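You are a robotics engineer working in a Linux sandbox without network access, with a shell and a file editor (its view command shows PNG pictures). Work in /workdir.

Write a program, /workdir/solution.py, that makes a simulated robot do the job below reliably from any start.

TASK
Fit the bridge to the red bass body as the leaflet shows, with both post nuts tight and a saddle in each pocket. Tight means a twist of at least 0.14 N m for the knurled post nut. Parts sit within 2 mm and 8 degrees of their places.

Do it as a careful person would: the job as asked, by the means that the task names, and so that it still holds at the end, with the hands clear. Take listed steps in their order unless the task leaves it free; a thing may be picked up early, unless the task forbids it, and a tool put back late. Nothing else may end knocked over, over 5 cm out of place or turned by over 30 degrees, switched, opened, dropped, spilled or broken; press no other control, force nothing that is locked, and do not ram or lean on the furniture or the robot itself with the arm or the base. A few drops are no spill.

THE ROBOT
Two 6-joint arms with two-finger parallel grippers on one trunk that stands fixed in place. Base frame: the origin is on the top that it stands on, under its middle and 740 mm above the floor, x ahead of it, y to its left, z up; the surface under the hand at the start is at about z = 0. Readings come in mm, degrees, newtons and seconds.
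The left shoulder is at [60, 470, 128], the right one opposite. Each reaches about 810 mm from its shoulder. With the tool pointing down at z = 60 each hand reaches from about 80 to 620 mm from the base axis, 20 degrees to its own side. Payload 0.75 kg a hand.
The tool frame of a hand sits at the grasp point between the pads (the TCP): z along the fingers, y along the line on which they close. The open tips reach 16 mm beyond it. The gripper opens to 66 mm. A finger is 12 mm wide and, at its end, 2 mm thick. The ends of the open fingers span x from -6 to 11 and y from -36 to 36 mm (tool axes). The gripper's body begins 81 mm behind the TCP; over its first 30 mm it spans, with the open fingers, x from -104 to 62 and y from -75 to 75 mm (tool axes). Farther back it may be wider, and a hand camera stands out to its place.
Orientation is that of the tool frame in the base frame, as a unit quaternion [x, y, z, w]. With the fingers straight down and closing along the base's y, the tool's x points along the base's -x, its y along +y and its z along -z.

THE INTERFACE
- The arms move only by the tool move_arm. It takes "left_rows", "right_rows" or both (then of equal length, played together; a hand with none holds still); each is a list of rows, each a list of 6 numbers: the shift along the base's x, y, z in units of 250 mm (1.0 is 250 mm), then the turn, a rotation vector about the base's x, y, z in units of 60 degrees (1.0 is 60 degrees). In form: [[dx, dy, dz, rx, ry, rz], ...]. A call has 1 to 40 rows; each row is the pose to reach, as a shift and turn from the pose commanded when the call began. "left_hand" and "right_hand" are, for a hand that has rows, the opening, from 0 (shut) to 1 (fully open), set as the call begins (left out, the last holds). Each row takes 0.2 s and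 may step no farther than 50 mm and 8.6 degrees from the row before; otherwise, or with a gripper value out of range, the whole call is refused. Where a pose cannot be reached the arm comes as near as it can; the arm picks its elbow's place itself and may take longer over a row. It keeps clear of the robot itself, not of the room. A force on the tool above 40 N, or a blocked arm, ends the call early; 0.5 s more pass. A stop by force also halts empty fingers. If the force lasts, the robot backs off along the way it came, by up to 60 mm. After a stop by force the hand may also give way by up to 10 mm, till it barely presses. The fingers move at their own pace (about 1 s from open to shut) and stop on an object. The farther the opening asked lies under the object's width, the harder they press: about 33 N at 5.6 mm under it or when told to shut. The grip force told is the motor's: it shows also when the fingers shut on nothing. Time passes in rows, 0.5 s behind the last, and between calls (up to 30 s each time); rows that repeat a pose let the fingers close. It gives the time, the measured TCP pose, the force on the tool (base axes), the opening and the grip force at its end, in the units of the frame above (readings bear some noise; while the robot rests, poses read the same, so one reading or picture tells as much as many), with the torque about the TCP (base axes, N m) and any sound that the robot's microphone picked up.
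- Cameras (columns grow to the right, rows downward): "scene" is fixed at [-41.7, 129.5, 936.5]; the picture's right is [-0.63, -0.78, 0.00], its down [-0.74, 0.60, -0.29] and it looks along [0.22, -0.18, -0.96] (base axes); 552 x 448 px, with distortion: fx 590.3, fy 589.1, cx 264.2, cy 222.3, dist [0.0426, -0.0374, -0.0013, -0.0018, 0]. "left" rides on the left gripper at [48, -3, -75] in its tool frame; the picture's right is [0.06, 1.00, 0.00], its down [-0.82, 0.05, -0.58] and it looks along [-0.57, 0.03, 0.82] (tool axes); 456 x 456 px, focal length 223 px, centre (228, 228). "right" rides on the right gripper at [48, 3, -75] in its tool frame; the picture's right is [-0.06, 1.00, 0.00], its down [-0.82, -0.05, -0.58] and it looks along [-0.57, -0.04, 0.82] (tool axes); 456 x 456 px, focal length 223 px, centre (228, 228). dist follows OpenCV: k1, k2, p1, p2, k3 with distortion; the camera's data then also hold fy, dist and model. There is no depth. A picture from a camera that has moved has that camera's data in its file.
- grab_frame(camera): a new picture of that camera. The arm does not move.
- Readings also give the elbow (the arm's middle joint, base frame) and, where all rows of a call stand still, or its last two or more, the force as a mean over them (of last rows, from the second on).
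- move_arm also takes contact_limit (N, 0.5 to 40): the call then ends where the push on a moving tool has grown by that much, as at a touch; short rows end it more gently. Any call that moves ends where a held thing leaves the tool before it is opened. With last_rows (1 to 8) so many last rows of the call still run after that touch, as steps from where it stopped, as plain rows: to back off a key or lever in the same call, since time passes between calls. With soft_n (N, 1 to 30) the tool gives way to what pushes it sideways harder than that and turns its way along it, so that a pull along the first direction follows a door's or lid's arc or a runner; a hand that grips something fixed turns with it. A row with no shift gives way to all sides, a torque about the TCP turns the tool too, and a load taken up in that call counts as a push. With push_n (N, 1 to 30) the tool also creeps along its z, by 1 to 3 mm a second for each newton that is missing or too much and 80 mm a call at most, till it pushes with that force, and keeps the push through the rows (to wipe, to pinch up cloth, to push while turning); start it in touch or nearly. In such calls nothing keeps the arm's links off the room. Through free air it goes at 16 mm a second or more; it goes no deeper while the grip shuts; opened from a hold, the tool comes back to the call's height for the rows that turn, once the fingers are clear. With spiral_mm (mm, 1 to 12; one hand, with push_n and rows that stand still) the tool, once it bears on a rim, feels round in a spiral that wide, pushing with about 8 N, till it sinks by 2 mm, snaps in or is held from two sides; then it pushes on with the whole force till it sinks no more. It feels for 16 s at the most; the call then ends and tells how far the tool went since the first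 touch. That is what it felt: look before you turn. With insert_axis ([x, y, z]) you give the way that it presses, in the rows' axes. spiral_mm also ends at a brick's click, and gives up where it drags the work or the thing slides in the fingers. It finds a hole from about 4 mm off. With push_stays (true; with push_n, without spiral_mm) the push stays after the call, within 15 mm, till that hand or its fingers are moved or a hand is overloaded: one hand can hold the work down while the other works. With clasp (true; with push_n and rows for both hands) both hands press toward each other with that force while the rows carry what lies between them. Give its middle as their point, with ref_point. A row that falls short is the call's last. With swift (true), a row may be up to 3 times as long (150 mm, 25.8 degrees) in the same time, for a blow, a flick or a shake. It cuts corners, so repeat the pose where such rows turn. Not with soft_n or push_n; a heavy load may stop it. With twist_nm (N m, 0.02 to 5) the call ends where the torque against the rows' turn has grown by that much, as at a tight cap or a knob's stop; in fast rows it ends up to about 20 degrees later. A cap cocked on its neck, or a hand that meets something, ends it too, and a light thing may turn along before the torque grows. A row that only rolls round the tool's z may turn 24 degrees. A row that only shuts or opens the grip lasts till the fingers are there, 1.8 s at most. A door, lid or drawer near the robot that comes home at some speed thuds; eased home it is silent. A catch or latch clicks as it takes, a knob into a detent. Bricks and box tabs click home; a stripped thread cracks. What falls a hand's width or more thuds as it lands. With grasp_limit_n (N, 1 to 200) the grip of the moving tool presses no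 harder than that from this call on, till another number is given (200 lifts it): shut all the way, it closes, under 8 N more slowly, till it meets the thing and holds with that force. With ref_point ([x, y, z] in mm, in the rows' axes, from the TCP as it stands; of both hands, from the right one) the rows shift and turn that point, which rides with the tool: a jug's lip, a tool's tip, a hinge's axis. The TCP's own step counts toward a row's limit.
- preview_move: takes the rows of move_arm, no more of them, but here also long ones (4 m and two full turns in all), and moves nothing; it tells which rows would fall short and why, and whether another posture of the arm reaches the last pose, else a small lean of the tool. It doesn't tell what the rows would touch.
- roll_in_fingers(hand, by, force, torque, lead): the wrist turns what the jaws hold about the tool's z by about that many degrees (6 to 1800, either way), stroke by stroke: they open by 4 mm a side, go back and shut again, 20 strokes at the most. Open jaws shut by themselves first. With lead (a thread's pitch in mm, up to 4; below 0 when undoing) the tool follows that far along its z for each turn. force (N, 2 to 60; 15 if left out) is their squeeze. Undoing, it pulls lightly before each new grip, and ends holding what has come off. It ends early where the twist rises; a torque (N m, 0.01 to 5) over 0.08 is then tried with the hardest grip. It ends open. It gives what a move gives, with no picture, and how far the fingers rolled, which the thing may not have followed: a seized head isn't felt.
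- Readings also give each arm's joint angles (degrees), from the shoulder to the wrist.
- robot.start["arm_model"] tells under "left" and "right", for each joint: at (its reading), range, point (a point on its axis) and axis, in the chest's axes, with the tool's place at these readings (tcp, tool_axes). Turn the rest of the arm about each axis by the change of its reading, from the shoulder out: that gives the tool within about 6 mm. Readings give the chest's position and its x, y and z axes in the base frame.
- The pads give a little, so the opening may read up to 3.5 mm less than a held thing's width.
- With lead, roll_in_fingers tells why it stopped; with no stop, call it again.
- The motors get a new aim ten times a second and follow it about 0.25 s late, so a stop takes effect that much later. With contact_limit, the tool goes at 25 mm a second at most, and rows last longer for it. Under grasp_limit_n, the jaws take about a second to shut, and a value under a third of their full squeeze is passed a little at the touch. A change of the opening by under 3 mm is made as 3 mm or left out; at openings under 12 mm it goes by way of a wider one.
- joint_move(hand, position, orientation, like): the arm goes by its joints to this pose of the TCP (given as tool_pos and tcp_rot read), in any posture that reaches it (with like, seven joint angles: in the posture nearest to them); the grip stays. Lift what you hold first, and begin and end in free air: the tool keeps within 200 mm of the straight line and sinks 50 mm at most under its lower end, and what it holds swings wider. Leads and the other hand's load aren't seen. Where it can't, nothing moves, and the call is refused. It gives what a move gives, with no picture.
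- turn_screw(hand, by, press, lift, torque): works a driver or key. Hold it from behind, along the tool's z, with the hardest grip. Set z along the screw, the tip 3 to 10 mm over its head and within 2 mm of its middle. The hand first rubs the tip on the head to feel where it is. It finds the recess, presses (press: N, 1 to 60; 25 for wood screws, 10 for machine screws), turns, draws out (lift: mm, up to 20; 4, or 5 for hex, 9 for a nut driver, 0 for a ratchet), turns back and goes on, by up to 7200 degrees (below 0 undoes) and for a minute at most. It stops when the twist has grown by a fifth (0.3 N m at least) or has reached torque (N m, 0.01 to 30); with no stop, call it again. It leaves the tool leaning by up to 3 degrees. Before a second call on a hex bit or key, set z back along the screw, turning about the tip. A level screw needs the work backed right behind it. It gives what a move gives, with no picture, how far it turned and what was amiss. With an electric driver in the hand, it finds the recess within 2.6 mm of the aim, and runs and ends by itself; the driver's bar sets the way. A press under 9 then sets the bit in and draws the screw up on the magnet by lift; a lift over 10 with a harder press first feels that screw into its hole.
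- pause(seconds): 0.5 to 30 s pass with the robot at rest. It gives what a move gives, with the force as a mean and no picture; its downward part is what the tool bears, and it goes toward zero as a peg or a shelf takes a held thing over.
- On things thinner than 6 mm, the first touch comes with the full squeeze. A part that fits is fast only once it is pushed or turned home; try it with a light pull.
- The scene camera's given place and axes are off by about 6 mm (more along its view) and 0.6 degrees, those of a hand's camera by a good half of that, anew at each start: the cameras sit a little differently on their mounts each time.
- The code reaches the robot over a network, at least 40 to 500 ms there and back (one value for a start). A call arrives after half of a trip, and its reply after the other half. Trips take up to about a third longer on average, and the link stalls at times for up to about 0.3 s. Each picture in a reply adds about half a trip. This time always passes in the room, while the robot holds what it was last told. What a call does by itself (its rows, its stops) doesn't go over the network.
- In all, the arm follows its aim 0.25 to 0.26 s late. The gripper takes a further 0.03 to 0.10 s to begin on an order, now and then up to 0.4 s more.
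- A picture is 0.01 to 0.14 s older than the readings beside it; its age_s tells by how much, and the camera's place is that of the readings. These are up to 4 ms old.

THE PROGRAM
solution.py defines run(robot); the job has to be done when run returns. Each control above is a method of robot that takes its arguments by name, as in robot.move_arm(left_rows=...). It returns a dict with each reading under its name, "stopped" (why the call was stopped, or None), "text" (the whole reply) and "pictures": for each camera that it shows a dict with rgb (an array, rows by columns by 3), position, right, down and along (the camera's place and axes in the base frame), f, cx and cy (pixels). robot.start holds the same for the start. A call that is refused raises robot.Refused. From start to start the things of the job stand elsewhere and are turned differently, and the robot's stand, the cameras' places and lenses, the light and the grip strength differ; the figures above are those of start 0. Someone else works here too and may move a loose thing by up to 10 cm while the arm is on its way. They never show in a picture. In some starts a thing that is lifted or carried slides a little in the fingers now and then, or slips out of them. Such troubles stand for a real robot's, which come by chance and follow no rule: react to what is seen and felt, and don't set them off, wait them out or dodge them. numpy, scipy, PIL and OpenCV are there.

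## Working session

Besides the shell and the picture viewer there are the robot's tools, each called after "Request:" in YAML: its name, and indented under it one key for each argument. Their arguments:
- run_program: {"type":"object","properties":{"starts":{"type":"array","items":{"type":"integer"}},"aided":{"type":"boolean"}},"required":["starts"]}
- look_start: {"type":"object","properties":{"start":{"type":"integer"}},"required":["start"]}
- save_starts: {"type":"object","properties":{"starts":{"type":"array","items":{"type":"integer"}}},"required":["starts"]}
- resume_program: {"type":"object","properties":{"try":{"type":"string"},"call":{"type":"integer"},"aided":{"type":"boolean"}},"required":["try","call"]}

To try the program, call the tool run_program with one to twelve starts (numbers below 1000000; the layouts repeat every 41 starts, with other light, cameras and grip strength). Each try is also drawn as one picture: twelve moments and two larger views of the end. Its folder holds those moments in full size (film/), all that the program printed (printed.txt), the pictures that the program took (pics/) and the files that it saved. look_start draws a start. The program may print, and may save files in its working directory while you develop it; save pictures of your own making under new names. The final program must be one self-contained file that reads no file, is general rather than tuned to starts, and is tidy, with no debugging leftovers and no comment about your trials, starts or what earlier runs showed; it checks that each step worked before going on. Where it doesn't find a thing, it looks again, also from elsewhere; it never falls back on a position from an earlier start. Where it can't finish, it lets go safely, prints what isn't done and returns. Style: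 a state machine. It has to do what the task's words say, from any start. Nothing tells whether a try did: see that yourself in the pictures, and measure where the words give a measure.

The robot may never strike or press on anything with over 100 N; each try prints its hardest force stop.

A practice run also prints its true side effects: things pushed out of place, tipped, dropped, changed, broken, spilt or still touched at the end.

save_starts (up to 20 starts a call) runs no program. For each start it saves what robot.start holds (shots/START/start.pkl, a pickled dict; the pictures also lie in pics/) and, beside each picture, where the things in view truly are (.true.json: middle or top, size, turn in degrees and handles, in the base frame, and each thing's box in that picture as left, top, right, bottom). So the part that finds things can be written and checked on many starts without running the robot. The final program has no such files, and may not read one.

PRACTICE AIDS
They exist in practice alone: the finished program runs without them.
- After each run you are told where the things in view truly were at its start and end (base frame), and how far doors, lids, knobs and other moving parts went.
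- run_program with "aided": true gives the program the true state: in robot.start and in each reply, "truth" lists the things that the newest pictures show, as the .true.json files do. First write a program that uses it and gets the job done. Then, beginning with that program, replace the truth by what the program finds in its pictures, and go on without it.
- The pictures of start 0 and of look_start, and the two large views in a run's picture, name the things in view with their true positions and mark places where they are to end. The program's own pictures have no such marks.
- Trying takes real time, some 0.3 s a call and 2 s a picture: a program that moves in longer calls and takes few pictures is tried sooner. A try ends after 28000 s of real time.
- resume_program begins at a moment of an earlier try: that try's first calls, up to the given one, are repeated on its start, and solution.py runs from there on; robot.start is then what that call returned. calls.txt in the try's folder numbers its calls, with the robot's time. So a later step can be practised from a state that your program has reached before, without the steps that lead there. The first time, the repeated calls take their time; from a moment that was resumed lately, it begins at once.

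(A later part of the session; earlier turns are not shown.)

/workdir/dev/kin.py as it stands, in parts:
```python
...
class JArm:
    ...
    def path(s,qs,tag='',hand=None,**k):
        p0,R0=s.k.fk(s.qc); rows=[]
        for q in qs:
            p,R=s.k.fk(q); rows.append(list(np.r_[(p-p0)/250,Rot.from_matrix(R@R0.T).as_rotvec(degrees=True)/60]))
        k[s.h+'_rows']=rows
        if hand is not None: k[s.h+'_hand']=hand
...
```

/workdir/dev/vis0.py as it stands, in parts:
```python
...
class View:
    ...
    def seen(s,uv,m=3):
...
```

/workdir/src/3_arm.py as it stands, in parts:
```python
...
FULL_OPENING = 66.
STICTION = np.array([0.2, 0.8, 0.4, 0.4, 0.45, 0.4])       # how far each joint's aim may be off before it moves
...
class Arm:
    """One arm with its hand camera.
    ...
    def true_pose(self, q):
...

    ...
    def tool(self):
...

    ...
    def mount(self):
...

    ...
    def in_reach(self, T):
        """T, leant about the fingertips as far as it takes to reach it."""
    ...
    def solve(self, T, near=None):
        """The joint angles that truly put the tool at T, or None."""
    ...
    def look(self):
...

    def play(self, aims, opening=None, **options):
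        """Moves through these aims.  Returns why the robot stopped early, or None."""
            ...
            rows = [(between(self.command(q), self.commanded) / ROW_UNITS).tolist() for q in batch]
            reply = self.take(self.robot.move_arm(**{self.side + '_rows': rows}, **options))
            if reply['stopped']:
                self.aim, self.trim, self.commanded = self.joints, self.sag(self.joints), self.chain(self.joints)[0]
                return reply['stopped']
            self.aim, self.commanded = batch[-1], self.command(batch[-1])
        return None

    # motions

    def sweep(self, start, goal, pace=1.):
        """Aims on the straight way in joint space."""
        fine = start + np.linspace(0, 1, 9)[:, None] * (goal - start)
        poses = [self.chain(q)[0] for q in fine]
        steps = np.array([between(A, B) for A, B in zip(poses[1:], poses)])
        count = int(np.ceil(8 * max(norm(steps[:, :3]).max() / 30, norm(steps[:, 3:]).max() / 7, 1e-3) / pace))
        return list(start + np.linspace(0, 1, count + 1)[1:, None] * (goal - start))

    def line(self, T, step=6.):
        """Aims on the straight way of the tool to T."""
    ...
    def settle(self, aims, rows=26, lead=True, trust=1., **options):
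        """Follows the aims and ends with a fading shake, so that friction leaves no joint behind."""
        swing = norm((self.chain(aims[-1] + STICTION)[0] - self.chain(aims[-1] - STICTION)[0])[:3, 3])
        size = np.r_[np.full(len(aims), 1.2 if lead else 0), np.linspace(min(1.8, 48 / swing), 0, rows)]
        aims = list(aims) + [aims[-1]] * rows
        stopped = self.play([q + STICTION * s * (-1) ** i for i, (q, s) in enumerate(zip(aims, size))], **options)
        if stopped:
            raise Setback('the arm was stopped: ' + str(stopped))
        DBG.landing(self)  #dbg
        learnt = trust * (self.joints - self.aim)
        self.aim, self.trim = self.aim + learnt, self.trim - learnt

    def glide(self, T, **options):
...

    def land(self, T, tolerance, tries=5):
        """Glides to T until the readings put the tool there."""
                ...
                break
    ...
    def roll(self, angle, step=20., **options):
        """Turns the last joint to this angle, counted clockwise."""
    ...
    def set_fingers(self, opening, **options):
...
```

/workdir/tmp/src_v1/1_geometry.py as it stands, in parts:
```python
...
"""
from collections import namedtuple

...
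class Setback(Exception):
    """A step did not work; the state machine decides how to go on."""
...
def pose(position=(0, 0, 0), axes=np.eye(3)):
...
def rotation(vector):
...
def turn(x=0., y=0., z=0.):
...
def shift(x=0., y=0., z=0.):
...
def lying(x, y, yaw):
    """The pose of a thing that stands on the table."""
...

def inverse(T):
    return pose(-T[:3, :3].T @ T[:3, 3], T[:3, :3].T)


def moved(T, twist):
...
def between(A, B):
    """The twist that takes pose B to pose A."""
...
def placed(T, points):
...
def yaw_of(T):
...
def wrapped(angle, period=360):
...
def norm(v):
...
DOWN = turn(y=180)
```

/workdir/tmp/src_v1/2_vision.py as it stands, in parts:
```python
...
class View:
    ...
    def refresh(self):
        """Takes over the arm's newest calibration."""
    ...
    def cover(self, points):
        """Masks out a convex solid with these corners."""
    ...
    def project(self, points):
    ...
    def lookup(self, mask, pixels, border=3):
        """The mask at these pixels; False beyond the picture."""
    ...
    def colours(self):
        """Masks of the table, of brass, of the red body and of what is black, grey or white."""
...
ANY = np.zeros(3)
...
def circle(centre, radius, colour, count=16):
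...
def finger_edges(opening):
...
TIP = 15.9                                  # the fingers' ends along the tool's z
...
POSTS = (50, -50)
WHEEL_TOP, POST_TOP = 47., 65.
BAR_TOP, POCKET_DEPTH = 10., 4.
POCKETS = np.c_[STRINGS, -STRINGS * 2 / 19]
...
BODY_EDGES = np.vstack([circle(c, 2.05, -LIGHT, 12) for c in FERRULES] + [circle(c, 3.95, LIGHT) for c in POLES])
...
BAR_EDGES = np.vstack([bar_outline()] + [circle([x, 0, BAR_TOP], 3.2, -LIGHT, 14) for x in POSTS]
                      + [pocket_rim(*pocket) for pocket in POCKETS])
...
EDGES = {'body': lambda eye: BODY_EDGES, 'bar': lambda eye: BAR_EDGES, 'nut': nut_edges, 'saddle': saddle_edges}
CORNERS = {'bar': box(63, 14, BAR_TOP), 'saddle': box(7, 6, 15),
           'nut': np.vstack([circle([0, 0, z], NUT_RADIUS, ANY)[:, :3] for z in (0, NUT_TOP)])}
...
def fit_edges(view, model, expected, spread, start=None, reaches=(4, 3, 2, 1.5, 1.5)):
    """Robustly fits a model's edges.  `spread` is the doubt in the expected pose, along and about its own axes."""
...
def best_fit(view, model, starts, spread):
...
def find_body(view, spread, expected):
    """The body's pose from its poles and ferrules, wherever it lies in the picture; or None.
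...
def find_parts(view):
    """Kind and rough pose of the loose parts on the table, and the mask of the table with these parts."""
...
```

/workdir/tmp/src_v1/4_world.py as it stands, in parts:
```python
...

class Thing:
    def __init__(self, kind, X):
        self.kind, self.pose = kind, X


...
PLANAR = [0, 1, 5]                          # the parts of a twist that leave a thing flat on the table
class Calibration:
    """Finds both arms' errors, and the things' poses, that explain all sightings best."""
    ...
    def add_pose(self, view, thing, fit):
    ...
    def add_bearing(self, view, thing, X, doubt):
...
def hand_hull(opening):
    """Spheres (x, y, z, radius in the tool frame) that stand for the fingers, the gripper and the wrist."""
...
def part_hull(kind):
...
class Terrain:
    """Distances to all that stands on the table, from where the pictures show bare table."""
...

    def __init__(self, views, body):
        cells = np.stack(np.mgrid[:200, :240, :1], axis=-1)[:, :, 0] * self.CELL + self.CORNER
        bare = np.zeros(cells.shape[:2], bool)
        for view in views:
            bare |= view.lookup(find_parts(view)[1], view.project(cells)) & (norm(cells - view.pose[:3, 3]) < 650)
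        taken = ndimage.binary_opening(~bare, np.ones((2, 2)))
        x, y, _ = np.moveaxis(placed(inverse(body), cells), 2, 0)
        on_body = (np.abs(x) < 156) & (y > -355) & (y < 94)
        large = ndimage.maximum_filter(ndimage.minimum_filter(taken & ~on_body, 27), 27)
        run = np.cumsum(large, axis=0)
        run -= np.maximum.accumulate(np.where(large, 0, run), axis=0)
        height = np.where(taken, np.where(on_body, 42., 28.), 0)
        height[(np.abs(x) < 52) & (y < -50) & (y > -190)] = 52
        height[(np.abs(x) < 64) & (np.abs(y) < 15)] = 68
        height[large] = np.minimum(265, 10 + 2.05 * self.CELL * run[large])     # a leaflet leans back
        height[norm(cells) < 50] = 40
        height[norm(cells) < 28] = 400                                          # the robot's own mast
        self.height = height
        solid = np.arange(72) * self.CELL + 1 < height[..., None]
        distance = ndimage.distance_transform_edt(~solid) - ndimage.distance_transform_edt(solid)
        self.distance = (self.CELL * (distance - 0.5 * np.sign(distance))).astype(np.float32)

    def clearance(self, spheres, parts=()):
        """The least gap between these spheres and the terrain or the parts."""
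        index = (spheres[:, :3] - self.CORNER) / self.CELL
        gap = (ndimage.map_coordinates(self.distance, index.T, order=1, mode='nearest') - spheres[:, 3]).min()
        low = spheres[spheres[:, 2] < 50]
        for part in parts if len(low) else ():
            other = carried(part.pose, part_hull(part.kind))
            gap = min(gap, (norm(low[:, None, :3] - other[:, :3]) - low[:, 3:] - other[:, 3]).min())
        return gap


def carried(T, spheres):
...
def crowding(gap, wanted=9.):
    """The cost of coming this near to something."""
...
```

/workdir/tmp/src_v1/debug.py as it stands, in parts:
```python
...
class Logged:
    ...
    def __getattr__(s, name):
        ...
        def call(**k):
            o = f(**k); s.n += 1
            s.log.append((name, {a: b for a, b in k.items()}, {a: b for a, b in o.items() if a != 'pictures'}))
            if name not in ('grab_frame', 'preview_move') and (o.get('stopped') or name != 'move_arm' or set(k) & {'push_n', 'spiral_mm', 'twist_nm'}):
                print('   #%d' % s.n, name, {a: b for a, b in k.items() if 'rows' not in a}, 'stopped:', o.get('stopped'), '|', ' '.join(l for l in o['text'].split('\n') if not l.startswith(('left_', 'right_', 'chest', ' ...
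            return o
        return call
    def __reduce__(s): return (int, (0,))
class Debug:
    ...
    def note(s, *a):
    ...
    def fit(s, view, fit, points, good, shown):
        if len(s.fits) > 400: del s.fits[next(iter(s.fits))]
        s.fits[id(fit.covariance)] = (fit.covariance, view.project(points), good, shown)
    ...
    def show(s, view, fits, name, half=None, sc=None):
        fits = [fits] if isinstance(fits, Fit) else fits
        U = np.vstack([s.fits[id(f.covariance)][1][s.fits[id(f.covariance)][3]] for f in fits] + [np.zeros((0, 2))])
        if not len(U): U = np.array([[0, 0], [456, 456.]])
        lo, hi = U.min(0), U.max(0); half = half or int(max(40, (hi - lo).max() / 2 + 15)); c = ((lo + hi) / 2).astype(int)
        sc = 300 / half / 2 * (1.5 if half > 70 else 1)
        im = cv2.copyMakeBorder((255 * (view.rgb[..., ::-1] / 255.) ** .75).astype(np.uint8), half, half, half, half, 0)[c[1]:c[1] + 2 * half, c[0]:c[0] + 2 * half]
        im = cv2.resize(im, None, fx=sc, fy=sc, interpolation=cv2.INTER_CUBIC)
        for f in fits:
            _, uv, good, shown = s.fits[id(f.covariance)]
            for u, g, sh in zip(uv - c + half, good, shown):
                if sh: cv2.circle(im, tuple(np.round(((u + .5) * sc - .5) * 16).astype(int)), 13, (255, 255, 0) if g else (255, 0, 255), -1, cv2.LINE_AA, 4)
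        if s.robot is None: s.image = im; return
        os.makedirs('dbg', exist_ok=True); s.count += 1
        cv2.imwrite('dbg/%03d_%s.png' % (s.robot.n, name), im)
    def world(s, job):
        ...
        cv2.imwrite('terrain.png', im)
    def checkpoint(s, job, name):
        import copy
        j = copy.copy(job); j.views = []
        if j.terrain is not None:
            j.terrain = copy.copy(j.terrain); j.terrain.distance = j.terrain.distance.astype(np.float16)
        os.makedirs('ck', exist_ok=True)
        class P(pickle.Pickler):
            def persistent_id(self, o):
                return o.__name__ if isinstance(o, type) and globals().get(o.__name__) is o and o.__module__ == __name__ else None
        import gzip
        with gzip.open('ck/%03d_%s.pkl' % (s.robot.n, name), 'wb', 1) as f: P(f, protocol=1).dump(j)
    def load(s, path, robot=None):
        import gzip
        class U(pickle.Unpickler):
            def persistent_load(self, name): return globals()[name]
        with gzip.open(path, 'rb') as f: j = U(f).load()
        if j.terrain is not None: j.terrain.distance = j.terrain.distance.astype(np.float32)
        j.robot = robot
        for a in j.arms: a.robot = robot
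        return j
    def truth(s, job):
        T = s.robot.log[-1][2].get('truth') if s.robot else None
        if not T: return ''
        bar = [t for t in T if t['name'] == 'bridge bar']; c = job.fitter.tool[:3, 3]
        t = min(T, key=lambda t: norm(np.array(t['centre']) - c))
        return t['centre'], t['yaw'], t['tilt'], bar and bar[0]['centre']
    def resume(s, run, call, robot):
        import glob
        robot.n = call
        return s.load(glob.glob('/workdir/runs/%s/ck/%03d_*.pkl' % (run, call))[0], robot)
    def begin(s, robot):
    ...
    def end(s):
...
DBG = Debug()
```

View /workdir/tmp/m.png

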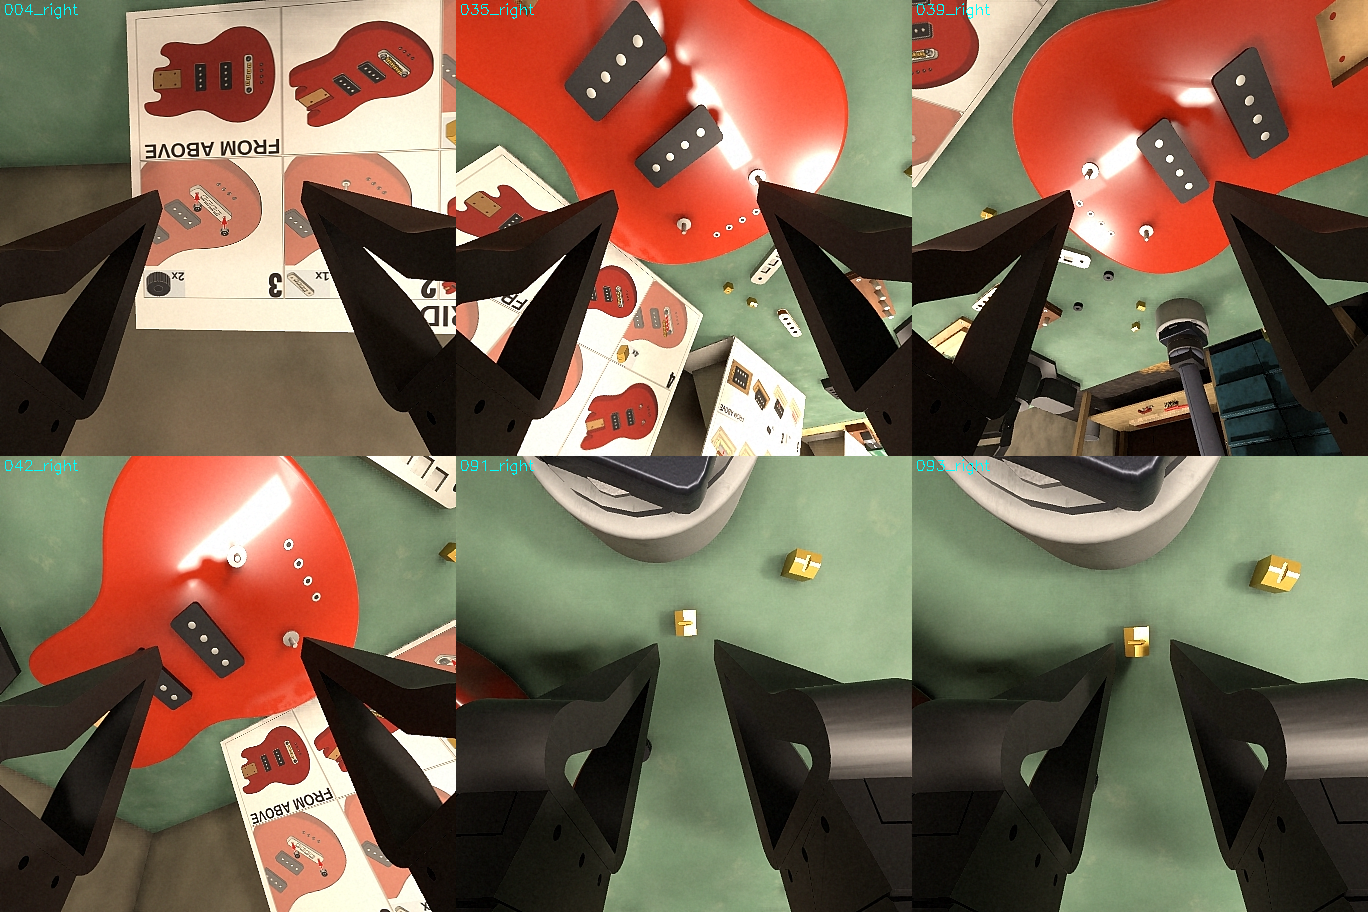

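```bash
cd /workdir; python3 - <<'E'
s=open('src/4_world.py').read()
s=s.replace("""class Thing:
    def __init__(self, kind, X):
        self.kind, self.pose = kind, X
""","""class Thing:
    def __init__(self, kind, X):
        self.kind, self.pose, self.failures = kind, X, 0
""")
a=s.index("    def __init__(self, views, body):"); b=s.index("        x, y, _ = np.moveaxis")
s=s[:a]+'''    CELLS = np.stack(np.mgrid[:200, :240, :1], axis=-1)[:, :, 0] * CELL + CORNER

    def __init__(self):
        self.bare, self.distance = np.zeros(self.CELLS.shape[:2], bool), None

    def add(self, view, clear):
        self.bare |= view.lookup(clear, view.project(self.CELLS)) & (norm(self.CELLS - view.pose[:3, 3]) < 650)

    def build(self, body):
        cells, taken = self.CELLS, ndimage.binary_opening(~self.bare, np.ones((2, 2)))
'''+s[b:]
s=s.replace("0.])\n\n    CELLS","0.])\n    CELLS").replace("        self.height = height\n","        self.height = height  #dbg\n")
s=s.replace("        low = spheres[spheres[:, 2] < 50]\n","        low = spheres[spheres[:, 2] < 100]\n")
open('src/4_world.py','w').write(s)
E
rm src/5_job.py
cat > src/5_cell.py <<'E'


# ------------------------------------------------------------------ moving, seeing and planning

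# width between the pads, opening on the way down, the tips' height, the part's middle along the tool's x
Grip = namedtuple('Grip', 'width opening height along')
GRIPS = {'bar': Grip(28, 42, 3., 3.), 'nut': Grip(17, 30, 3., 0.5), 'saddle': Grip(12, 26, 5.2, 2.5)}
SYMMETRY = {'bar': 180, 'saddle': 180, 'nut': 1}
LEAST_SHARE = {'bar': 0.6, 'nut': 0.35, 'saddle': 0.6}      # of a part's edges that a picture has to show
HOVER = 40.
FITTED_BAR = BAR_EDGES + np.eye(12)[2] * WHEEL_TOP
Plan = namedtuple('Plan', 'cost arm grip direct')           # direct: the part can be fitted in this grip


def grip_pose(kind, spin, lean):
    """The tool's pose in the part's frame."""
    grip = GRIPS[kind]
    middle = grip.along if lean == 0 else 3.5
    height = max(grip.height, 2 + 5.5 * abs(np.sin(np.radians(lean))))
    return turn(z=spin) @ shift(z=height + 2.5) @ turn(y=lean) @ DOWN @ shift(-middle, 0, 2.5 - TIP)


def backed(T, distance):
    return T @ shift(z=-distance)


class Slot:
    """A part's place, in the body's frame.  A nut is `started` once it hangs on its thread."""

    def __init__(self, kind, x, y, z):
        self.kind, self.pose = kind, shift(x, y, z)
        self.started = self.filled = False


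class Cell:
    """The robot and what it knows of the table.

    `parts` are the loose parts, `part` is the one in work, `held` its pose in the tool's frame while it is held.
    """

    def __init__(self, robot):
        self.robot = robot
        self.left, self.right = self.arms = [Arm(robot, side) for side in ('left', 'right')]
        self.arm = self.fitter = self.right
        self.calibration = Calibration(self.arms)
        self.body = self.terrain = self.part = self.plan = self.held = self.slot = None
        self.parts = []
        self.slots = [Slot('bar', 0, 0, WHEEL_TOP)] + [Slot('nut', x, 0, WHEEL_TOP + BAR_TOP) for x in POSTS]
        self.slots += [Slot('saddle', x, y, WHEEL_TOP + BAR_TOP - POCKET_DEPTH) for x, y in POCKETS[::-1]]

    # ---- getting about

    def hull(self, arm):
        spheres = hand_hull(arm.opening)
        if self.held is not None and self.plan.arm is arm:
            spheres = np.vstack([spheres, carried(self.held, part_hull(self.part.kind))])
        return spheres

    def gap(self, T, hull, parts=()):
        return self.terrain.clearance(carried(T, hull), parts) if self.terrain else 99.

    def drawn_in(self, arm, q, height, radius):
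        """Joint angles like q, with the tool at least this high and at most this far from the shoulder."""
        T = arm.true_pose(q)
        outward = (T[:3, 3] - arm.shoulder) * [1, 1, 0]
        for pull in range(int(max(0, norm(outward) - radius)), 300, 15):
            via = arm.solve(shift(*-pull * outward[:2] / norm(outward), max(0, height - T[2, 3])) @ T, q)
            if via is not None:
                return via
        return q

    def route(self, arm, goal):
        """Aims that lead to the goal, as clear of everything as can be."""
        hull, routes = self.hull(arm), []
        for rank, (height, radius) in enumerate([(0, 999), (110, 999), (140, 520), (190, 440), (250, 360), (320, 330)]):
            for ends in ((0, 1), (0,), (1,))[:3 if rank else 1]:
                stops = [arm.aim] + [self.drawn_in(arm, (arm.aim, goal)[end], height, radius) for end in ends] + [goal]
                aims = [q for a, b in zip(stops, stops[1:]) if norm(a - b) > 0.01 for q in arm.sweep(a, b)] or [goal]
                poses = [arm.true_pose(q) for q in [arm.aim] + aims]
                poses += [moved(A, between(B, A) / 2) for A, B in zip(poses, poses[1:])]
                gaps = [min(self.gap(T, hull), T[2, 3] - TIP - 10) for T in poses]
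                allowed = min(20, gaps[0] - 1, gaps[len(aims)] - 1)
                if min(gaps) >= allowed:
                    return aims
                routes.append((allowed - min(gaps), len(routes), aims))
        DBG.note('tight route', round(min(routes)[0], 1), round(allowed, 1))  #dbg
        return min(routes)[2]

    def travel(self, arm, T, rows=12, opening=None):
        """Takes the tool to T through free air, and lets it settle there."""
        goal = arm.solve(T)
        if goal is None:
            raise Setback('a pose is out of reach')
        for other in self.arms:
            if other is not arm:
                self.park(other)
        self.arm = arm
        arm.settle(self.route(arm, goal), rows, lead=False, trust=0.3, opening=opening)

    def park(self, arm):
        rest = shift(320, np.sign(arm.shoulder[1]) * 400, 290) @ DOWN
        if norm(arm.tool[:3, 3] - rest[:3, 3]) > 60:
            self.arm = arm
            arm.follow(self.route(arm, arm.solve(rest)))

    def viewpoint(self, arm, target, distances, headings, leans=(0, 12, -12, 24, 36), ahead=22):
        """A reachable pose, clear of everything, from which the camera sees the target above the fingers; or None."""
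        outward = np.degrees(np.arctan2(*(target - arm.shoulder)[1::-1]))
        for distance in distances:
            for lean in leans:
                for heading in headings:
                    attitude = turn(z=outward + heading) @ turn(y=-lean) @ DOWN
                    ray = (attitude @ turn(y=-ahead))[:3, 2]
                    T = shift(*target - distance * ray - attitude[:3, :3] @ arm.mount[:3, 3]) @ attitude
                    clear = self.gap(T, self.hull(arm)) > 25 if self.terrain else T[2, 3] > 170
                    if clear and arm.stretch(T) > 12 and arm.solve(T) is not None:
                        return T
        return None

    # ---- seeing

    @staticmethod
    def find_fingers(views):
        """Sets the camera's place on the gripper from the open fingers' outline in these pictures."""
        edges, arm, mounts = finger_edges(FULL_OPENING), views[0].arm, []
        for view in views:
            view.refresh()
            view.hidden[:] = False
            fit = max((fit_edges(view, lambda eye: edges, view.tool, [5, 5, 5, .02, .02, .02], view.tool @ shift(x, y),
                                 (8, 5, 3, 2, 1.5, 1.5)) for x in (-6, -2, 2, 6) for y in (-4, 0, 4)),
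                      key=lambda fit: fit.matched)
            DBG.note('fingers', arm.side, fit.matched, round(fit.share, 2), between(fit.pose, view.tool)[:3])  #dbg
            mounts.append((fit.share, between(inverse(fit.pose) @ view.pose, arm.mount)[:3]))
        best = max(share for share, _ in mounts)
        if best < 0.6:
            raise Setback(f'the {arm.side} camera does not show its fingers')
        change = np.median([change for share, change in mounts if share > best - 0.1], axis=0)
        arm.first_mount = shift(*change) @ arm.first_mount

    def sight_body(self, view):
        """Looks for the body's marks anywhere in the picture and calibrates the arm by them."""
        view.refresh()
        spread = [30, 30, 15, 5, 5, 20]
        X = find_body(view, spread, self.body and self.body.pose)
        if X is not None:
            self.cover_fitted(view, X)
            fit = fit_edges(view, EDGES['body'], X, spread, reaches=(2, 1.5, 1.5))
            DBG.note('body', view.arm.side, fit.matched, round(fit.share, 2), between(fit.pose, np.eye(4)))  #dbg
            if fit.share > 0.85 and fit.matched >= 70:
                self.body = self.body or Thing('body', flattened(fit.pose))
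                self.calibration.add_pose(view, self.body, fit)
                self.calibration.solve()

    def cover_fitted(self, view, site, first=0):
        for slot in self.slots[first:]:
            if slot.filled:
                view.cover(placed(site @ slot.pose, CORNERS[slot.kind]))

    def notice(self, view, terrain):
        """Brings the loose parts and the terrain up to date.  Returns the parts in the picture with their poses."""
        view.refresh()
        self.cover_fitted(view, self.body.pose)
        found, clear = find_parts(view)
        terrain.add(view, clear)
        table, around = view.colours().table, circle([0, 0, 7], 8, ANY, 6)[:, :3]
        self.parts = [part for part in self.parts
                      if not view.lookup(table, view.project(placed(part.pose, np.r_[[[0, 0, 7]], around]))).all()]
        noticed = []
        for kind, X in found:
            known = [part for part in self.parts if part.kind == kind and norm((part.pose - X)[:3, 3]) < 18]
            if not known:
                DBG.note('new', kind, X[:3, 3]) if self.terrain else 0  #dbg
                known = [Thing(kind, X)]
                self.parts += known
            noticed.append((known[0], X))
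        return noticed

    def resight(self, arm):
        """Measures the part in work anew from where the hand is.  Returns its pose as seen."""
        view, part = arm.look(), self.part
        starts = [part.pose]
        for known, X in self.notice(view, self.terrain):
            if known.kind == part.kind and norm((part.pose - X)[:3, 3]) < 25:
                starts += [X @ turn(z=yaw) for yaw in range(0, 180, 20 if part.kind == 'saddle' else 180)]
        fit = best_fit(view, EDGES[part.kind], starts, [4, 4, 1.2, 0.5, 0.5, 0.01 if part.kind == 'nut' else 15])
        DBG.note('measure', part.kind, fit.matched, round(fit.share, 2), between(fit.pose, np.eye(4)))  #dbg
        DBG.show(view, fit, part.kind)  #dbg
        if fit.share < LEAST_SHARE[part.kind] or fit.matched < 20:
            raise Setback(f'the {part.kind} is not where it was')
        yaw = yaw_of(part.pose) + wrapped(yaw_of(fit.pose) - yaw_of(part.pose), SYMMETRY[part.kind])
        part.pose = shift(z=part.pose[2, 3]) @ lying(*fit.pose[:2, 3], yaw)
        return shift(z=fit.pose[2, 3]) @ flattened(part.pose)

    def sight_held(self, view):
        """Measures anew how the part sits in the fingers."""
        kind, expected = self.part.kind, view.tool @ self.held
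        if view.opening < GRIPS[kind].width - 4:
            raise Setback(f'the {kind} has slipped out')
        across = np.abs(self.held[1, :3]) > 0.7
        spread = np.r_[np.where(across, 0.4, [2, 2, 1]), np.where(across, 3, [1, 1, 1])]
        if kind == 'nut':
            spread[5] = 0.01
        starts = [view.tool @ shift(x, 0, z) @ self.held for x, z in ((0, 0), (2.5, 0), (-2.5, 0), (0, 3))]
        fit = max((fit_edges(view, EDGES[kind], expected, spread, start) for start in starts),
                  key=lambda fit: fit.matched)
        DBG.note('in hand', fit.matched, round(fit.share, 2), 'change', between(inverse(view.tool) @ fit.pose, self.held), 'at', (inverse(view.tool) @ fit.pose)[:3, 3], 'width', view.opening)  #dbg
        DBG.show(view, fit, 'held')  #dbg
        self.held = inverse(view.tool) @ fit.pose
        return fit

    def site(self, view):
        """The body's pose as this picture shows it, by its marks and by the bar once that is on."""
        self.cover_fitted(view, self.body.pose, 1)
        edges = np.vstack([BODY_EDGES, FITTED_BAR[::3]]) if self.slots[0].filled else BODY_EDGES
        fits = []
        for x, y in sorted(np.mgrid[-8:9:4, -8:9:4].reshape(2, -1).T.tolist(), key=norm):
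            fits.append(fit_edges(view, lambda eye: edges, self.body.pose @ shift(x, y), [3, 3, 1.5, 0.3, 0.3, 1.5],
                                  reaches=(6, 4, 3, 2, 1.5, 1.5)))
            if fits[-1].share > 0.8:
                break
        fit = max(fits, key=lambda fit: fit.matched)
        DBG.note('site', fit.matched, round(fit.share, 2), between(fit.pose, self.body.pose))  #dbg
        DBG.show(view, fit, 'site')  #dbg
        if fit.share < 0.55 or fit.matched < 35:
            self.body = None
            raise Setback('the body is not where it was')
        self.body = Thing('body', flattened(fit.pose))
        if self.slot.kind == 'saddle':
            fit = fit_edges(view, lambda eye: FITTED_BAR, fit.pose, [0.3, 0.3, 0.1, 0.03, 0.03, 0.3], reaches=(1.5, 1.5))
        return fit.pose

    def sight_fitted(self, view, site, slot):
        """How far above its place the picture shows the slot's part; None if it is not there."""
        view.refresh()
        place = site @ slot.pose

        def model(eye):
            edges = EDGES[slot.kind](eye)
            return edges[edges[:, 2] > POCKET_DEPTH + 0.5] if slot.kind == 'saddle' else edges

        starts = [place @ shift(z=z) for z in (0, 3, 6)]
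        fit = best_fit(view, model, starts, [0.2, 0.2, 3, 0.1, 0.1, 0.01] if slot.kind == 'nut' else [0.3, 0.3, 3, 1, 1, 1])
        off = between(fit.pose, place)
        DBG.note('fitted', slot.kind, fit.matched, round(fit.share, 2), off, DBG.truth(self))  #dbg
        DBG.show(view, fit, 'fitted' + slot.kind)  #dbg
        there = fit.share > LEAST_SHARE[slot.kind] - 0.1 and norm(off[:2]) < 1.5 and norm(off[3:]) < 4
        return off[2] if there else None

    # ---- planning

    def others(self, part):
        return [other for other in self.parts if other is not part]

    def plans(self, part):
        """Ways to take hold of a part."""
        kind, hull, others = part.kind, hand_hull(GRIPS[part.kind].opening), self.others(part)
        for arm in self.arms:
            for spin in range(0, 360, {'bar': 180, 'saddle': 90, 'nut': 30}[kind]):
                for lean in (0, 6, -6, 12, -12, 18, -18, 25, -25, 32, -32, 40, -40):
                    grip = grip_pose(kind, spin, lean)
                    low = part.pose @ grip
                    stretch = min(arm.stretch(low), arm.stretch(backed(low, HOVER)) + 4)
                    if stretch < 11:
                        continue
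                    direct = arm is self.fitter and lean == 0 and (kind != 'saddle' or spin % 180 == 0)
                    gap = min(self.gap(low, hull, others), self.gap(backed(low, HOVER / 2), hull, others))
                    cost = crowding(gap) + 0.15 * abs(lean) + 0.15 * max(0, 20 - stretch) + 8 * (not direct)
                    swing = norm(between(low, arm.tool)[3:])
                    yield Plan(cost + 0.02 * max(0, 30 - gap) + 0.006 * swing, arm, grip, direct)

    def best_plan(self, part):
        for plan in sorted(self.plans(part), key=lambda plan: plan.cost):
            q = plan.arm.solve(part.pose @ plan.grip)
            if q is not None and abs(q[5]) < 160:
                return plan
        return None

    def free_spot(self):
        """Where to set the held part down so that the fitting hand can take it as it needs to."""
        kind, arm, others = self.part.kind, self.plan.arm, self.others(self.part)
        hull, body, spots = hand_hull(GRIPS[kind].opening), part_hull(kind), []
        grips = [grip_pose(kind, spin, 0) for spin in range(0, 360, 90 if kind == 'nut' else 180)]
        for x, y in np.mgrid[100:440:20, -200:240:20].reshape(2, -1).T:
            if self.gap(shift(x, y), part_hull('nut'), others) < 12:
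                continue
            for yaw in range(0, 360, 30):
                X = lying(x, y, yaw)
                T = X @ inverse(self.held)
                cost = 0.01 * norm((X - arm.tool)[:2, 3]) + 0.01 * norm(between(T, arm.tool)[3:])
                cost += crowding(self.gap(X, body, others), 25) / 3 + crowding(self.gap(T, hull, others), 14)
                cost += crowding(arm.stretch(backed(T, HOVER)) - 12, 25) / 4
                cost += min(crowding(self.gap(X @ grip, hull, others), 14) for grip in grips)
                cost += crowding(self.fitter.stretch(backed(X @ grips[0], HOVER)) - 12, 25) / 4
                spots.append((cost, len(spots), X))
        for cost, _, X in sorted(spots):
            q = arm.solve(X @ inverse(self.held))
            if q is not None and abs(q[5]) < 160:
                DBG.note('spot', round(cost, 1), between(X, np.eye(4))[PLANAR])  #dbg
                return X
        raise Setback(f'there is no room to set the {kind} down')
E
cat > src/6_job.py <<'E'


# ------------------------------------------------------------------ the state machine

# how far above its place a part first meets the posts or the pocket's rim
ENTRY = {'bar': POST_TOP - WHEEL_TOP, 'nut': POST_TOP - WHEEL_TOP - BAR_TOP, 'saddle': POCKET_DEPTH}
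STROKE = 168.                               # the wrist turns a nut from minus this angle to plus this angle
TIGHT = 0.18                                # N m, with a margin over what is asked
MOST_STATES = 70                            # that may go into one part


class Job(Cell):
    """Each state is a method that returns the next state, or raises a Setback."""

    def __init__(self, robot):
        super().__init__(robot)
        self.surveys = self.searches = 0
        self.clue = None                    # where a part was lost

    def run(self):
        state, spent = self.survey, Counter()
        while state:
            spent[self.slot] += 1
            if spent[self.slot] > MOST_STATES or self.surveys > 4 or self.searches > 2:
                state = self.finish
            try:
                DBG.state(self, state)  #dbg
                state = state()
            except (Setback, self.robot.Refused) as setback:
                print('Setback:', setback)
                state = None if state == self.finish else self.recover
        for slot in self.slots:
            if not slot.filled:
                print(f'Not done: the {slot.kind} at {slot.pose[0, 3]:+.0f} mm along the bridge.')

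    # ---- finding things

    def survey(self):
        """Looks the table over with both hands' cameras and calibrates the arms."""
        self.body, views = None, []
        inward = 25 * self.surveys
        self.surveys += 1
        for arm in (self.right, self.left) if self.held is None else (self.plan.arm,):
            side, first = np.sign(arm.shoulder[1]), len(views)
            for x, y, lean in ((450, 190, 25), (430, 170, 0), (280, 170, 0), (120, 170, 0)):
                self.travel(arm, shift(x - inward, side * (y - inward), 235) @ turn(y=-lean) @ DOWN,
                            opening=FULL_OPENING if self.held is None else None)
                views.append(arm.look())
            if self.held is None:
                self.find_fingers(views[first:])
            for view in views[first:]:
                self.sight_body(view)
        if self.body is None:
            raise Setback('the body is not in sight')
        if self.held is None:
            self.fitter = max(self.arms, key=lambda arm: arm.stretch(self.body.pose @ DOWN))
            for arm in (self.left, self.right):
                for heading in (0, 90, -90, 180) if arm is self.fitter else (0, -35, 35):
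                    T = self.viewpoint(arm, placed(self.body.pose, [0, -40, 45]), range(260, 520, 20), [heading])
                    if T is not None:
                        self.travel(arm, T)
                        views.append(arm.look())
                        self.sight_body(views[-1])
        terrain = Terrain()
        for view in views:
            for part, X in self.notice(view, Terrain()):
                if self.terrain is None:
                    self.calibration.add_bearing(view, part, X, 3. if part.kind == 'bar' else 1.5)
        self.calibration.solve()
        for view in views:
            self.notice(view, terrain)
        terrain.build(self.body.pose)
        self.terrain = terrain
        DBG.world(self)  #dbg
        return self.choose if self.held is None else self.set_down

    def choose(self):
        """Picks the next empty place, in the leaflet's order, and the handiest part for it."""
        self.slot = next((slot for slot in self.slots if not slot.filled), None)
        if self.slot is None:
            return self.review
        if self.slot.started:
            return self.screw
        plans = {part: self.best_plan(part) for part in self.parts if part.kind == self.slot.kind}
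        costs = {part: plan.cost + 15 * part.failures for part, plan in plans.items() if plan}
        if not costs:
            self.searches += 1
            return self.search
        self.part = min(costs, key=costs.get)
        return self.approach

    def search(self):
        """Looks for a part of the kind wanted: first where one was lost, then all over the table."""
        targets = [np.array([x, y, 0.]) for x in (60, 220, 380, 540) for y in (-320, -160, 0, 160, 320)]
        start = self.body.pose[:3, 3] + [0, 100, 0] if self.clue is None else self.clue
        targets.sort(key=lambda target: norm(target - start))
        for target in targets if self.clue is None else [self.clue] * 3 + targets:
            arm = min(self.arms, key=lambda arm: norm(target - arm.shoulder) - 100 * (arm is self.arm))
            self.heading = wrapped(self.heading + 110, 330)
            T = self.viewpoint(arm, target, range(260, 520, 40), [self.heading, self.heading / 3, 0], ahead=14)
            if T is None:
                continue
            self.travel(arm, T, rows=6, opening=FULL_OPENING)
            self.notice(arm.look(), self.terrain)
            if any(part.kind == self.slot.kind and not part.failures for part in self.parts):
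                self.searches = 0
                break
        self.clue = None
        self.terrain.build(self.body.pose)
        DBG.world(self)  #dbg
        return self.choose

    # ---- fetching a part

    def approach(self):
        """Hovers over the part until a close look has settled how to take it."""
        for attempt in range(6):
            plan = self.plan = self.best_plan(self.part)
            if plan is None:
                raise Setback(f'the {self.part.kind} is out of reach')
            DBG.note('plan', self.part.kind, plan.arm.side, round(plan.cost, 1), plan.direct, between(self.part.pose @ plan.grip, DOWN))  #dbg
            hover = backed(self.part.pose @ plan.grip, HOVER)
            off = between(hover, plan.arm.tool)
            if attempt and norm(off[:3]) < 12 and norm(off[3:]) < 10:
                return self.grasp
            self.travel(plan.arm, hover, opening=GRIPS[self.part.kind].opening)
            self.resight(plan.arm)
        raise Setback(f'the {self.part.kind} does not stay put')

    def grasp(self):
        """Steers the fingers down round the part, shuts them and lifts it."""
        arm, grip, kind = self.plan.arm, self.plan.grip, self.part.kind
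        arm.glide(backed(self.part.pose @ grip, 14), rows=20, trust=0.5)
        X = self.resight(arm)
        for attempt in range(4):
            arm.land(X @ grip, np.array([0.8, 0.8, 0.8, 1, 1, 1]))
            X = self.resight(arm)
            off = between(inverse(arm.tool) @ X @ grip, np.eye(4))
            DBG.note('grasp off', off)  #dbg
            if (np.abs(off) < (1 + 0.3 * attempt) * np.array([0.9, 1.5, 1.1, 1.5, 1.5, 2.5])).all():
                break
        else:
            raise Setback(f'the fingers do not get round the {kind}')
        held = shift(y=-off[1]) @ inverse(arm.tool) @ X
        arm.set_fingers(0)
        if not -2.5 < arm.opening - GRIPS[kind].width < 1.5:
            raise Setback(f'the fingers did not shut on the {kind}')
        self.held = pose(held[:3, 3], rotation([0, 0, -off[5]]) @ held[:3, :3])
        self.parts = self.others(self.part)
        arm.glide(backed(arm.tool, HOVER), rows=8, trust=0.3)
        self.sight_held(arm.look())
        if not self.plan.direct:
            return self.set_down
        return {'bar': self.fit_bar, 'nut': self.start_nut, 'saddle': self.fit_saddle}[kind]

    def set_down(self):
        """Sets the held part down where the fitting hand can take it."""
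        arm, X = self.plan.arm, self.free_spot()
        self.travel(arm, shift(z=25) @ X @ inverse(self.held))
        self.sight_held(arm.look())
        arm.glide(shift(z=4) @ X @ inverse(self.held), rows=20, trust=0.5)
        arm.glide(shift(z=-0.5) @ X @ inverse(self.held), trust=0)
        self.part.pose = flattened(arm.tool @ self.held)
        self.parts.append(self.part)
        self.let_go()
        return self.approach

    def let_go(self):
        self.arm.set_fingers(GRIPS[self.part.kind].opening)
        self.held = None
        self.arm.glide(self.above(self.arm.true_pose(self.arm.aim), HOVER), rows=8, trust=0.3)

    def above(self, T, height):
        return self.arm.in_reach(backed(T, height))

    # ---- fitting a part

    def seat_for(self, site, angle):
        """The tool's pose that puts the held part in its place; for a nut, with the wrist rolled to this angle."""
        place, arm = site @ self.slot.pose, self.fitter
        if self.slot.kind == 'nut':
            T = arm.in_reach(place @ DOWN @ shift(z=-TIP))
            q = arm.solve(T)
            return place @ DOWN @ turn(z=0 if q is None else angle - arm.clockwise * q[5]) @ shift(*-self.held[:3, 3])
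        seats = [place @ turn(z=spin) @ inverse(self.held) for spin in (0, 180)]
        return max(seats, key=lambda T: -T[:3, 0] @ site[:3, 0])

    def sight_seat(self):
        """Takes a picture of the held part and of the site.  Returns the tool's pose that seats the part."""
        view = self.fitter.look()
        X = self.sight_held(view).pose
        view.cover(placed(X, CORNERS[self.slot.kind]))
        site = self.site(view)
        DBG.note('part from place', between(X, site @ self.slot.pose), DBG.truth(self))  #dbg
        return self.seat_for(site, self.fitter.rolled)

    def over(self, seat, height):
        return self.fitter.in_reach(shift(z=height) @ seat)

    def height_over(self, seat):
        return (self.fitter.tool - seat)[2, 3]

    def line_up(self):
        """Brings the held part just above its place.  Returns the tool's pose that seats it."""
        arm, kind = self.fitter, self.slot.kind
        self.travel(arm, self.over(self.seat_for(self.body.pose, -STROKE), ENTRY[kind] + 18))
        seat = self.sight_seat()
        arm.glide(self.over(seat, ENTRY[kind] + 9), trust=0.7)
        arm.land(self.over(seat, ENTRY[kind] + 3), np.array([0.7, 0.7, 1, 0.4, 0.4, 0.4]), 3)
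        seat = self.sight_seat()
        slid = between(inverse(self.held), turn(z=yaw_of(inverse(self.held) @ inverse(self.plan.grip))) @ self.plan.grip)
        DBG.note('slid', slid)  #dbg
        if norm(slid[3:]) > 8 or kind == 'nut' and (abs(self.held[0, 3]) > 2.2 or self.held[2, 3] > TIP + 5.5):
            raise Setback(f'the {kind} has slid in the fingers')
        return seat

    def fit_bar(self):
        """Slips the bar over both posts and lowers it onto their wheels."""
        arm, seat = self.fitter, self.line_up()
        for _ in range(5):
            arm.settle(arm.line(self.over(seat, ENTRY['bar'] - 5), 1.), trust=0)
            seat = self.sight_seat()
            if self.height_over(seat) < ENTRY['bar'] - 1.5:
                arm.settle(arm.line(self.over(seat, -1), 1.), trust=0)
                seat = self.sight_seat()
                if self.height_over(seat) < 2.5:
                    self.let_go()
                    return self.inspect
            arm.glide(self.over(seat, ENTRY['bar'] + 2), trust=0.3)
            seat = self.sight_seat()
        raise Setback('the bar does not go over the posts')

    def fit_saddle(self):
        """Lowers the saddle into its pocket."""
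        arm, seat = self.fitter, self.line_up()
        for _ in range(6):
            arm.settle(arm.line(self.over(seat, -0.5), 0.7), trust=0)
            DBG.note('pressed', between(arm.tool, seat))  #dbg
            if self.height_over(seat) < 2.2:
                self.let_go()
                return self.inspect
            arm.glide(self.over(seat, ENTRY['saddle'] + 2), trust=0.3)
            seat = self.sight_seat()
        raise Setback('the saddle does not go into its pocket')

    def inspect(self):
        """Checks that the part just let go sits in its place, and takes it up again if it does not."""
        view = self.fitter.look()
        site = self.site(view)
        height = self.sight_fitted(view, site, self.slot)
        if height is not None and height < 1.5:
            self.slot.filled = True
            return self.choose
        X = self.fitter.tool @ backed(np.eye(4), -HOVER) @ inverse(self.plan.grip)
        self.part.pose = shift(z=X[2, 3]) @ flattened(X)
        return self.grasp

    def start_nut(self):
        """Sets the nut on its post, gives it the first turn, and pulls lightly to try if the thread has taken it."""
        arm, seat = self.fitter, self.line_up()
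        for _ in range(4):
            arm.settle(arm.line(self.over(seat, ENTRY['nut'] - 4), 0.7), trust=0)
            DBG.note('pressed', between(arm.tool, seat))  #dbg
            self.slot.started = True
            arm.roll(STROKE, 10)
            turned = arm.tool
            arm.glide(arm.in_reach(shift(z=6) @ turned), rows=16, trust=0)
            DBG.note('turned', between(turned, seat)[:3], 'pulled', between(arm.tool, turned), arm.opening)  #dbg
            if self.height_over(turned) < 3:
                self.arm.set_fingers(NUT_OPENING)
                self.held = None
                return self.screw
            self.slot.started = False
            arm.roll(-STROKE)
            seat = self.sight_seat()
        raise Setback('the thread does not take the nut')

    def centre_on_post(self, along=0.7, height=3.):
        """Steers the open fingers round the nut on its post.  Returns the gap between nut and bar."""
        arm = self.fitter
        for attempt in range(5):
            view = arm.look()
            site = self.site(view)
            gap = self.sight_fitted(view, site, self.slot)
            T = site @ self.slot.pose @ shift(z=height + TIP) @ DOWN
            T = arm.in_reach(T @ turn(z=yaw_of(inverse(T) @ arm.tool)) @ shift(x=-along))
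            off = between(inverse(arm.tool) @ T, np.eye(4))
            DBG.note('centre', off)  #dbg
            if (np.abs(off[:5]) < (1 + 0.25 * attempt) * np.array([0.9, 1.4, 1.2, 1, 1])).all():
                return gap
            arm.glide(T, rows=20, trust=0.4)
        return gap

    def screw(self):
        """Runs the nut down, a stroke of the wrist at a time, till the twist rises."""
        arm = self.fitter
        T = self.body.pose @ self.slot.pose @ shift(z=TIP) @ DOWN
        if norm((arm.tool - T)[:3, 3]) > 25:
            self.travel(arm, self.over(T, 20), opening=NUT_OPENING)
        arm.roll(-STROKE)
        gap = self.centre_on_post()
        arm.set_fingers(0)
        if arm.opening < GRIPS['nut'].width - 4:
            self.slot.started, self.clue = False, T[:3, 3]
            raise Setback('the nut is off its post')
        stopped = arm.roll(STROKE, 20 if gap and gap > 1.2 else 10, twist_nm=0.1)
        arm.set_fingers(NUT_OPENING)
        return self.tighten if stopped else self.screw

    def tighten(self):
        """Takes the nut low and with the pads' middle, and turns it slowly till it is tight."""
        arm = self.fitter
        arm.roll(0)
        gap = self.centre_on_post(2.5, 1.8)
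        arm.set_fingers(0)
        stopped = arm.roll(arm.rolled + 30, 1.5, twist_nm=TIGHT)
        DBG.note('tight', arm.joints[5], arm.reply[arm.side + '_wrist_torque'], DBG.truth(self))  #dbg
        if stopped:
            arm.roll(arm.rolled + 9, 1.5)
        DBG.note('tight', arm.joints[5], arm.reply[arm.side + '_wrist_torque'], DBG.truth(self))  #dbg
        arm.set_fingers(NUT_OPENING)
        if not stopped or gap is not None and gap > 0.8:
            return self.screw
        self.slot.filled = True
        arm.glide(self.above(arm.true_pose(arm.aim), HOVER), rows=8, trust=0.3)
        return self.choose

    # ---- ending, and setbacks

    def review(self):
        """Looks at the finished bridge from several sides, till each part has been seen in its place."""
        arm, doubtful = self.fitter, list(self.slots)
        self.slot = self.slots[-1]
        for heading in (-50, 130, 40, -140, 0):
            T = self.viewpoint(arm, placed(self.body.pose, [0, 0, 60]), range(170, 400, 20), [heading], ahead=6)
            if doubtful and T is not None:
                self.travel(arm, T, rows=6, opening=FULL_OPENING)
                view = arm.look()
                site = self.site(view)
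                heights = [self.sight_fitted(view, site, slot) for slot in doubtful]
                doubtful = [slot for slot, height in zip(doubtful, heights) if height is None or height > 1.5]
        for slot in doubtful:
            slot.filled = False
        return self.choose if doubtful else self.finish

    def recover(self):
        """Gets the hand clear after a setback, and finds out if it still holds its part."""
        arm, kind = self.arm, self.slot and self.slot.kind
        if self.held is not None:
            arm.set_fingers(0)
            if self.slot.started or arm.opening < GRIPS[kind].width - 4:
                self.part.pose, self.held = arm.tool @ self.held, None
        if self.held is None and kind:
            arm.set_fingers(max(arm.opening, GRIPS[kind].opening))
        if arm.tool[2, 3] < 110:
            arm.play(arm.line(self.above(arm.tool, HOVER)))
        if self.body is None or self.terrain is None:
            return self.survey
        if self.held is not None:
            return self.set_down
        if self.part and not self.slot.started and not self.slot.filled:
            self.part.failures += 1
            self.clue = self.part.pose[:3, 3] * [1, 1, 0]
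            return self.search
        return self.choose

    def finish(self):
        """Sets down what is still held and takes both hands away."""
        if self.held is not None and not self.slot.started:
            self.set_down()
        for arm in (self.arm, *self.arms):
            self.park(arm)
E
cat > src/9_run.py <<'E'


def run(robot):
    robot = DBG.begin(robot)  #dbg
    Job(robot).run()
    DBG.end()  #dbg
E
python3 - <<'E'
s=open('/workdir/src/1_geometry.py').read()
s=s.replace("from collections import namedtuple","from collections import Counter, namedtuple")
s=s.replace('''def inverse(T):''','''def flattened(T):
    return lying(*T[:2, 3], yaw_of(T))


def inverse(T):''')
open('/workdir/src/1_geometry.py','w').write(s)
s=open('/workdir/src/3_arm.py').read()
s=s.replace('''    # motions
''','''    def follow(self, aims, **options):
        stopped = self.play(aims, **options)
        if stopped:
            raise Setback(f'the {self.side} arm: {stopped}')

    # motions
''')
s=s.replace('''        stopped = self.play([q + STICTION * s * (-1) ** i for i, (q, s) in enumerate(zip(aims, size))], **options)
        if stopped:
            raise Setback('the arm was stopped: ' + str(stopped))
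''','''        self.follow([q + STICTION * s * (-1) ** i for i, (q, s) in enumerate(zip(aims, size))], **options)
''')
open('/workdir/src/3_arm.py','w').write(s)
s=open('/workdir/src/6_job.py').read()
s=s.replace("TIGHT = 0.18 ","NUT_OPENING = 26.\nTIGHT = 0.18 ").replace("self.surveys = self.searches = 0","self.surveys = self.searches = self.heading = 0")
open('/workdir/src/6_job.py','w').write(s)
s=open('/workdir/src/debug.py').read()
s=s.replace("""        fits = [fits] if isinstance(fits, Fit) else fits
""","""        fits = [f for f in ([fits] if isinstance(fits, Fit) else fits) if id(f.covariance) in s.fits]
""").replace("if len(s.fits) > 400","if len(s.fits) > 1500")
s=s.replace("""    def checkpoint(s, job, name):
        import copy
        j = copy.copy(job); j.views = []
        if j.terrain is not None:
            j.terrain = copy.copy(j.terrain); j.terrain.distance = j.terrain.distance.astype(np.float16)
""","""    def state(s, job, state):
        print('#%d' % s.robot.n, '==', state.__name__, job.slots.index(job.slot) if job.slot else '')
        job.next = state.__name__
        if job.next not in ('grasp',): s.checkpoint(job, job.next)
    def checkpoint(s, job, name):
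        import copy
        j = copy.copy(job)
        if j.terrain is not None:
            j.terrain = copy.copy(j.terrain); j.terrain.distance = None
""").replace("if j.terrain is not None: j.terrain.distance = j.terrain.distance.astype(np.float32)","if j.terrain is not None and j.body: j.terrain.build(j.body.pose)")
s=s.replace("return s.load(glob.glob('/workdir/runs/%s/ck/%03d_*.pkl' % (run, call))[0], robot)","return s.load(sorted(glob.glob('/workdir/runs/%s/ck/%03d_*.pkl' % (run, call)), key=os.path.getmtime)[-1], robot)")
s=s.replace("return t['centre'], t['yaw'], t['tilt'], bar and bar[0]['centre']","return 'TRUE', t['centre'], t['yaw'], t['tilt']")
s=s.replace("""'|', ' '.join(l for l in o['text'].split('\\n') if not l.startswith(('left_', 'right_', 'chest', 'clock'))))""","""'|', ' '.join(l for l in o['text'].split('\\n') if 'sound' in l or 'heard' in l))""")
s=s.replace("            return o\n        return call","            elif 'sound' in o.get('text', ''): print('   #%d' % s.n, 'SOUND', [l for l in o['text'].split('\\n') if 'sound' in l])\n            return o\n        return call")
open('/workdir/src/debug.py','w').write(s)
E
cat > dev/run.py <<'E'
def run(robot):
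    import traceback, contextlib, io
    robot = DBG.begin(robot); out = open('trace.txt', 'w', 1)
    with contextlib.redirect_stdout(out):
        try:
            if RESUME:
                job = DBG.resume(*RESUME, robot); job.survey_, first = job.survey, getattr(job, job.next)
                def once():
                    del job.survey
                    return first()
                job.survey = once
            else: job = Job(robot)
            job.run()
        except Exception: traceback.print_exc(file=out)
        DBG.end()
    L = open('trace.txt').read().split('\n')
    print('\n'.join([l[:110] for l in L if l.startswith(('Setback', 'Not done'))][:12] + L[-2:]), 'CRASH' * any('Traceback' in l for l in L))
RESUME = None
E
./build.sh dev/run.py; grep -n "sound\|thud\|click" runs/*/printed.txt | head -5; python3 - <<'E'
import pickle
s,L,_=pickle.load(open('/workdir/runs/023_start23/log.pkl','rb'))
print(L[3][2]['text']); print(set(k for l in L for k in l[2]))
E
```

```text
taken
{'truth', 'right_gripper_force', "right joints allow a turn about the tool's z of", 'left_wrist_torque', 'left_tool_pos', 'right_elbow', 'chest position', 'strokes', 'clock', 'left_width', 'left_mean force', 'left_joint angles', 'right_width', 'right_tool_pos', 'taken', 'right_wrist_torque', 'left_wrist_force', 'right_joint angles', 'right_tcp_rot', 'chest axes', 'stopped in row 21 (right hand)', 'left_tcp_rot', 'right_mean force', 'text', 'left_elbow', 'stopped', 'right_wrist_force', 'left_gripper_force', 'fingers rolled'}
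```

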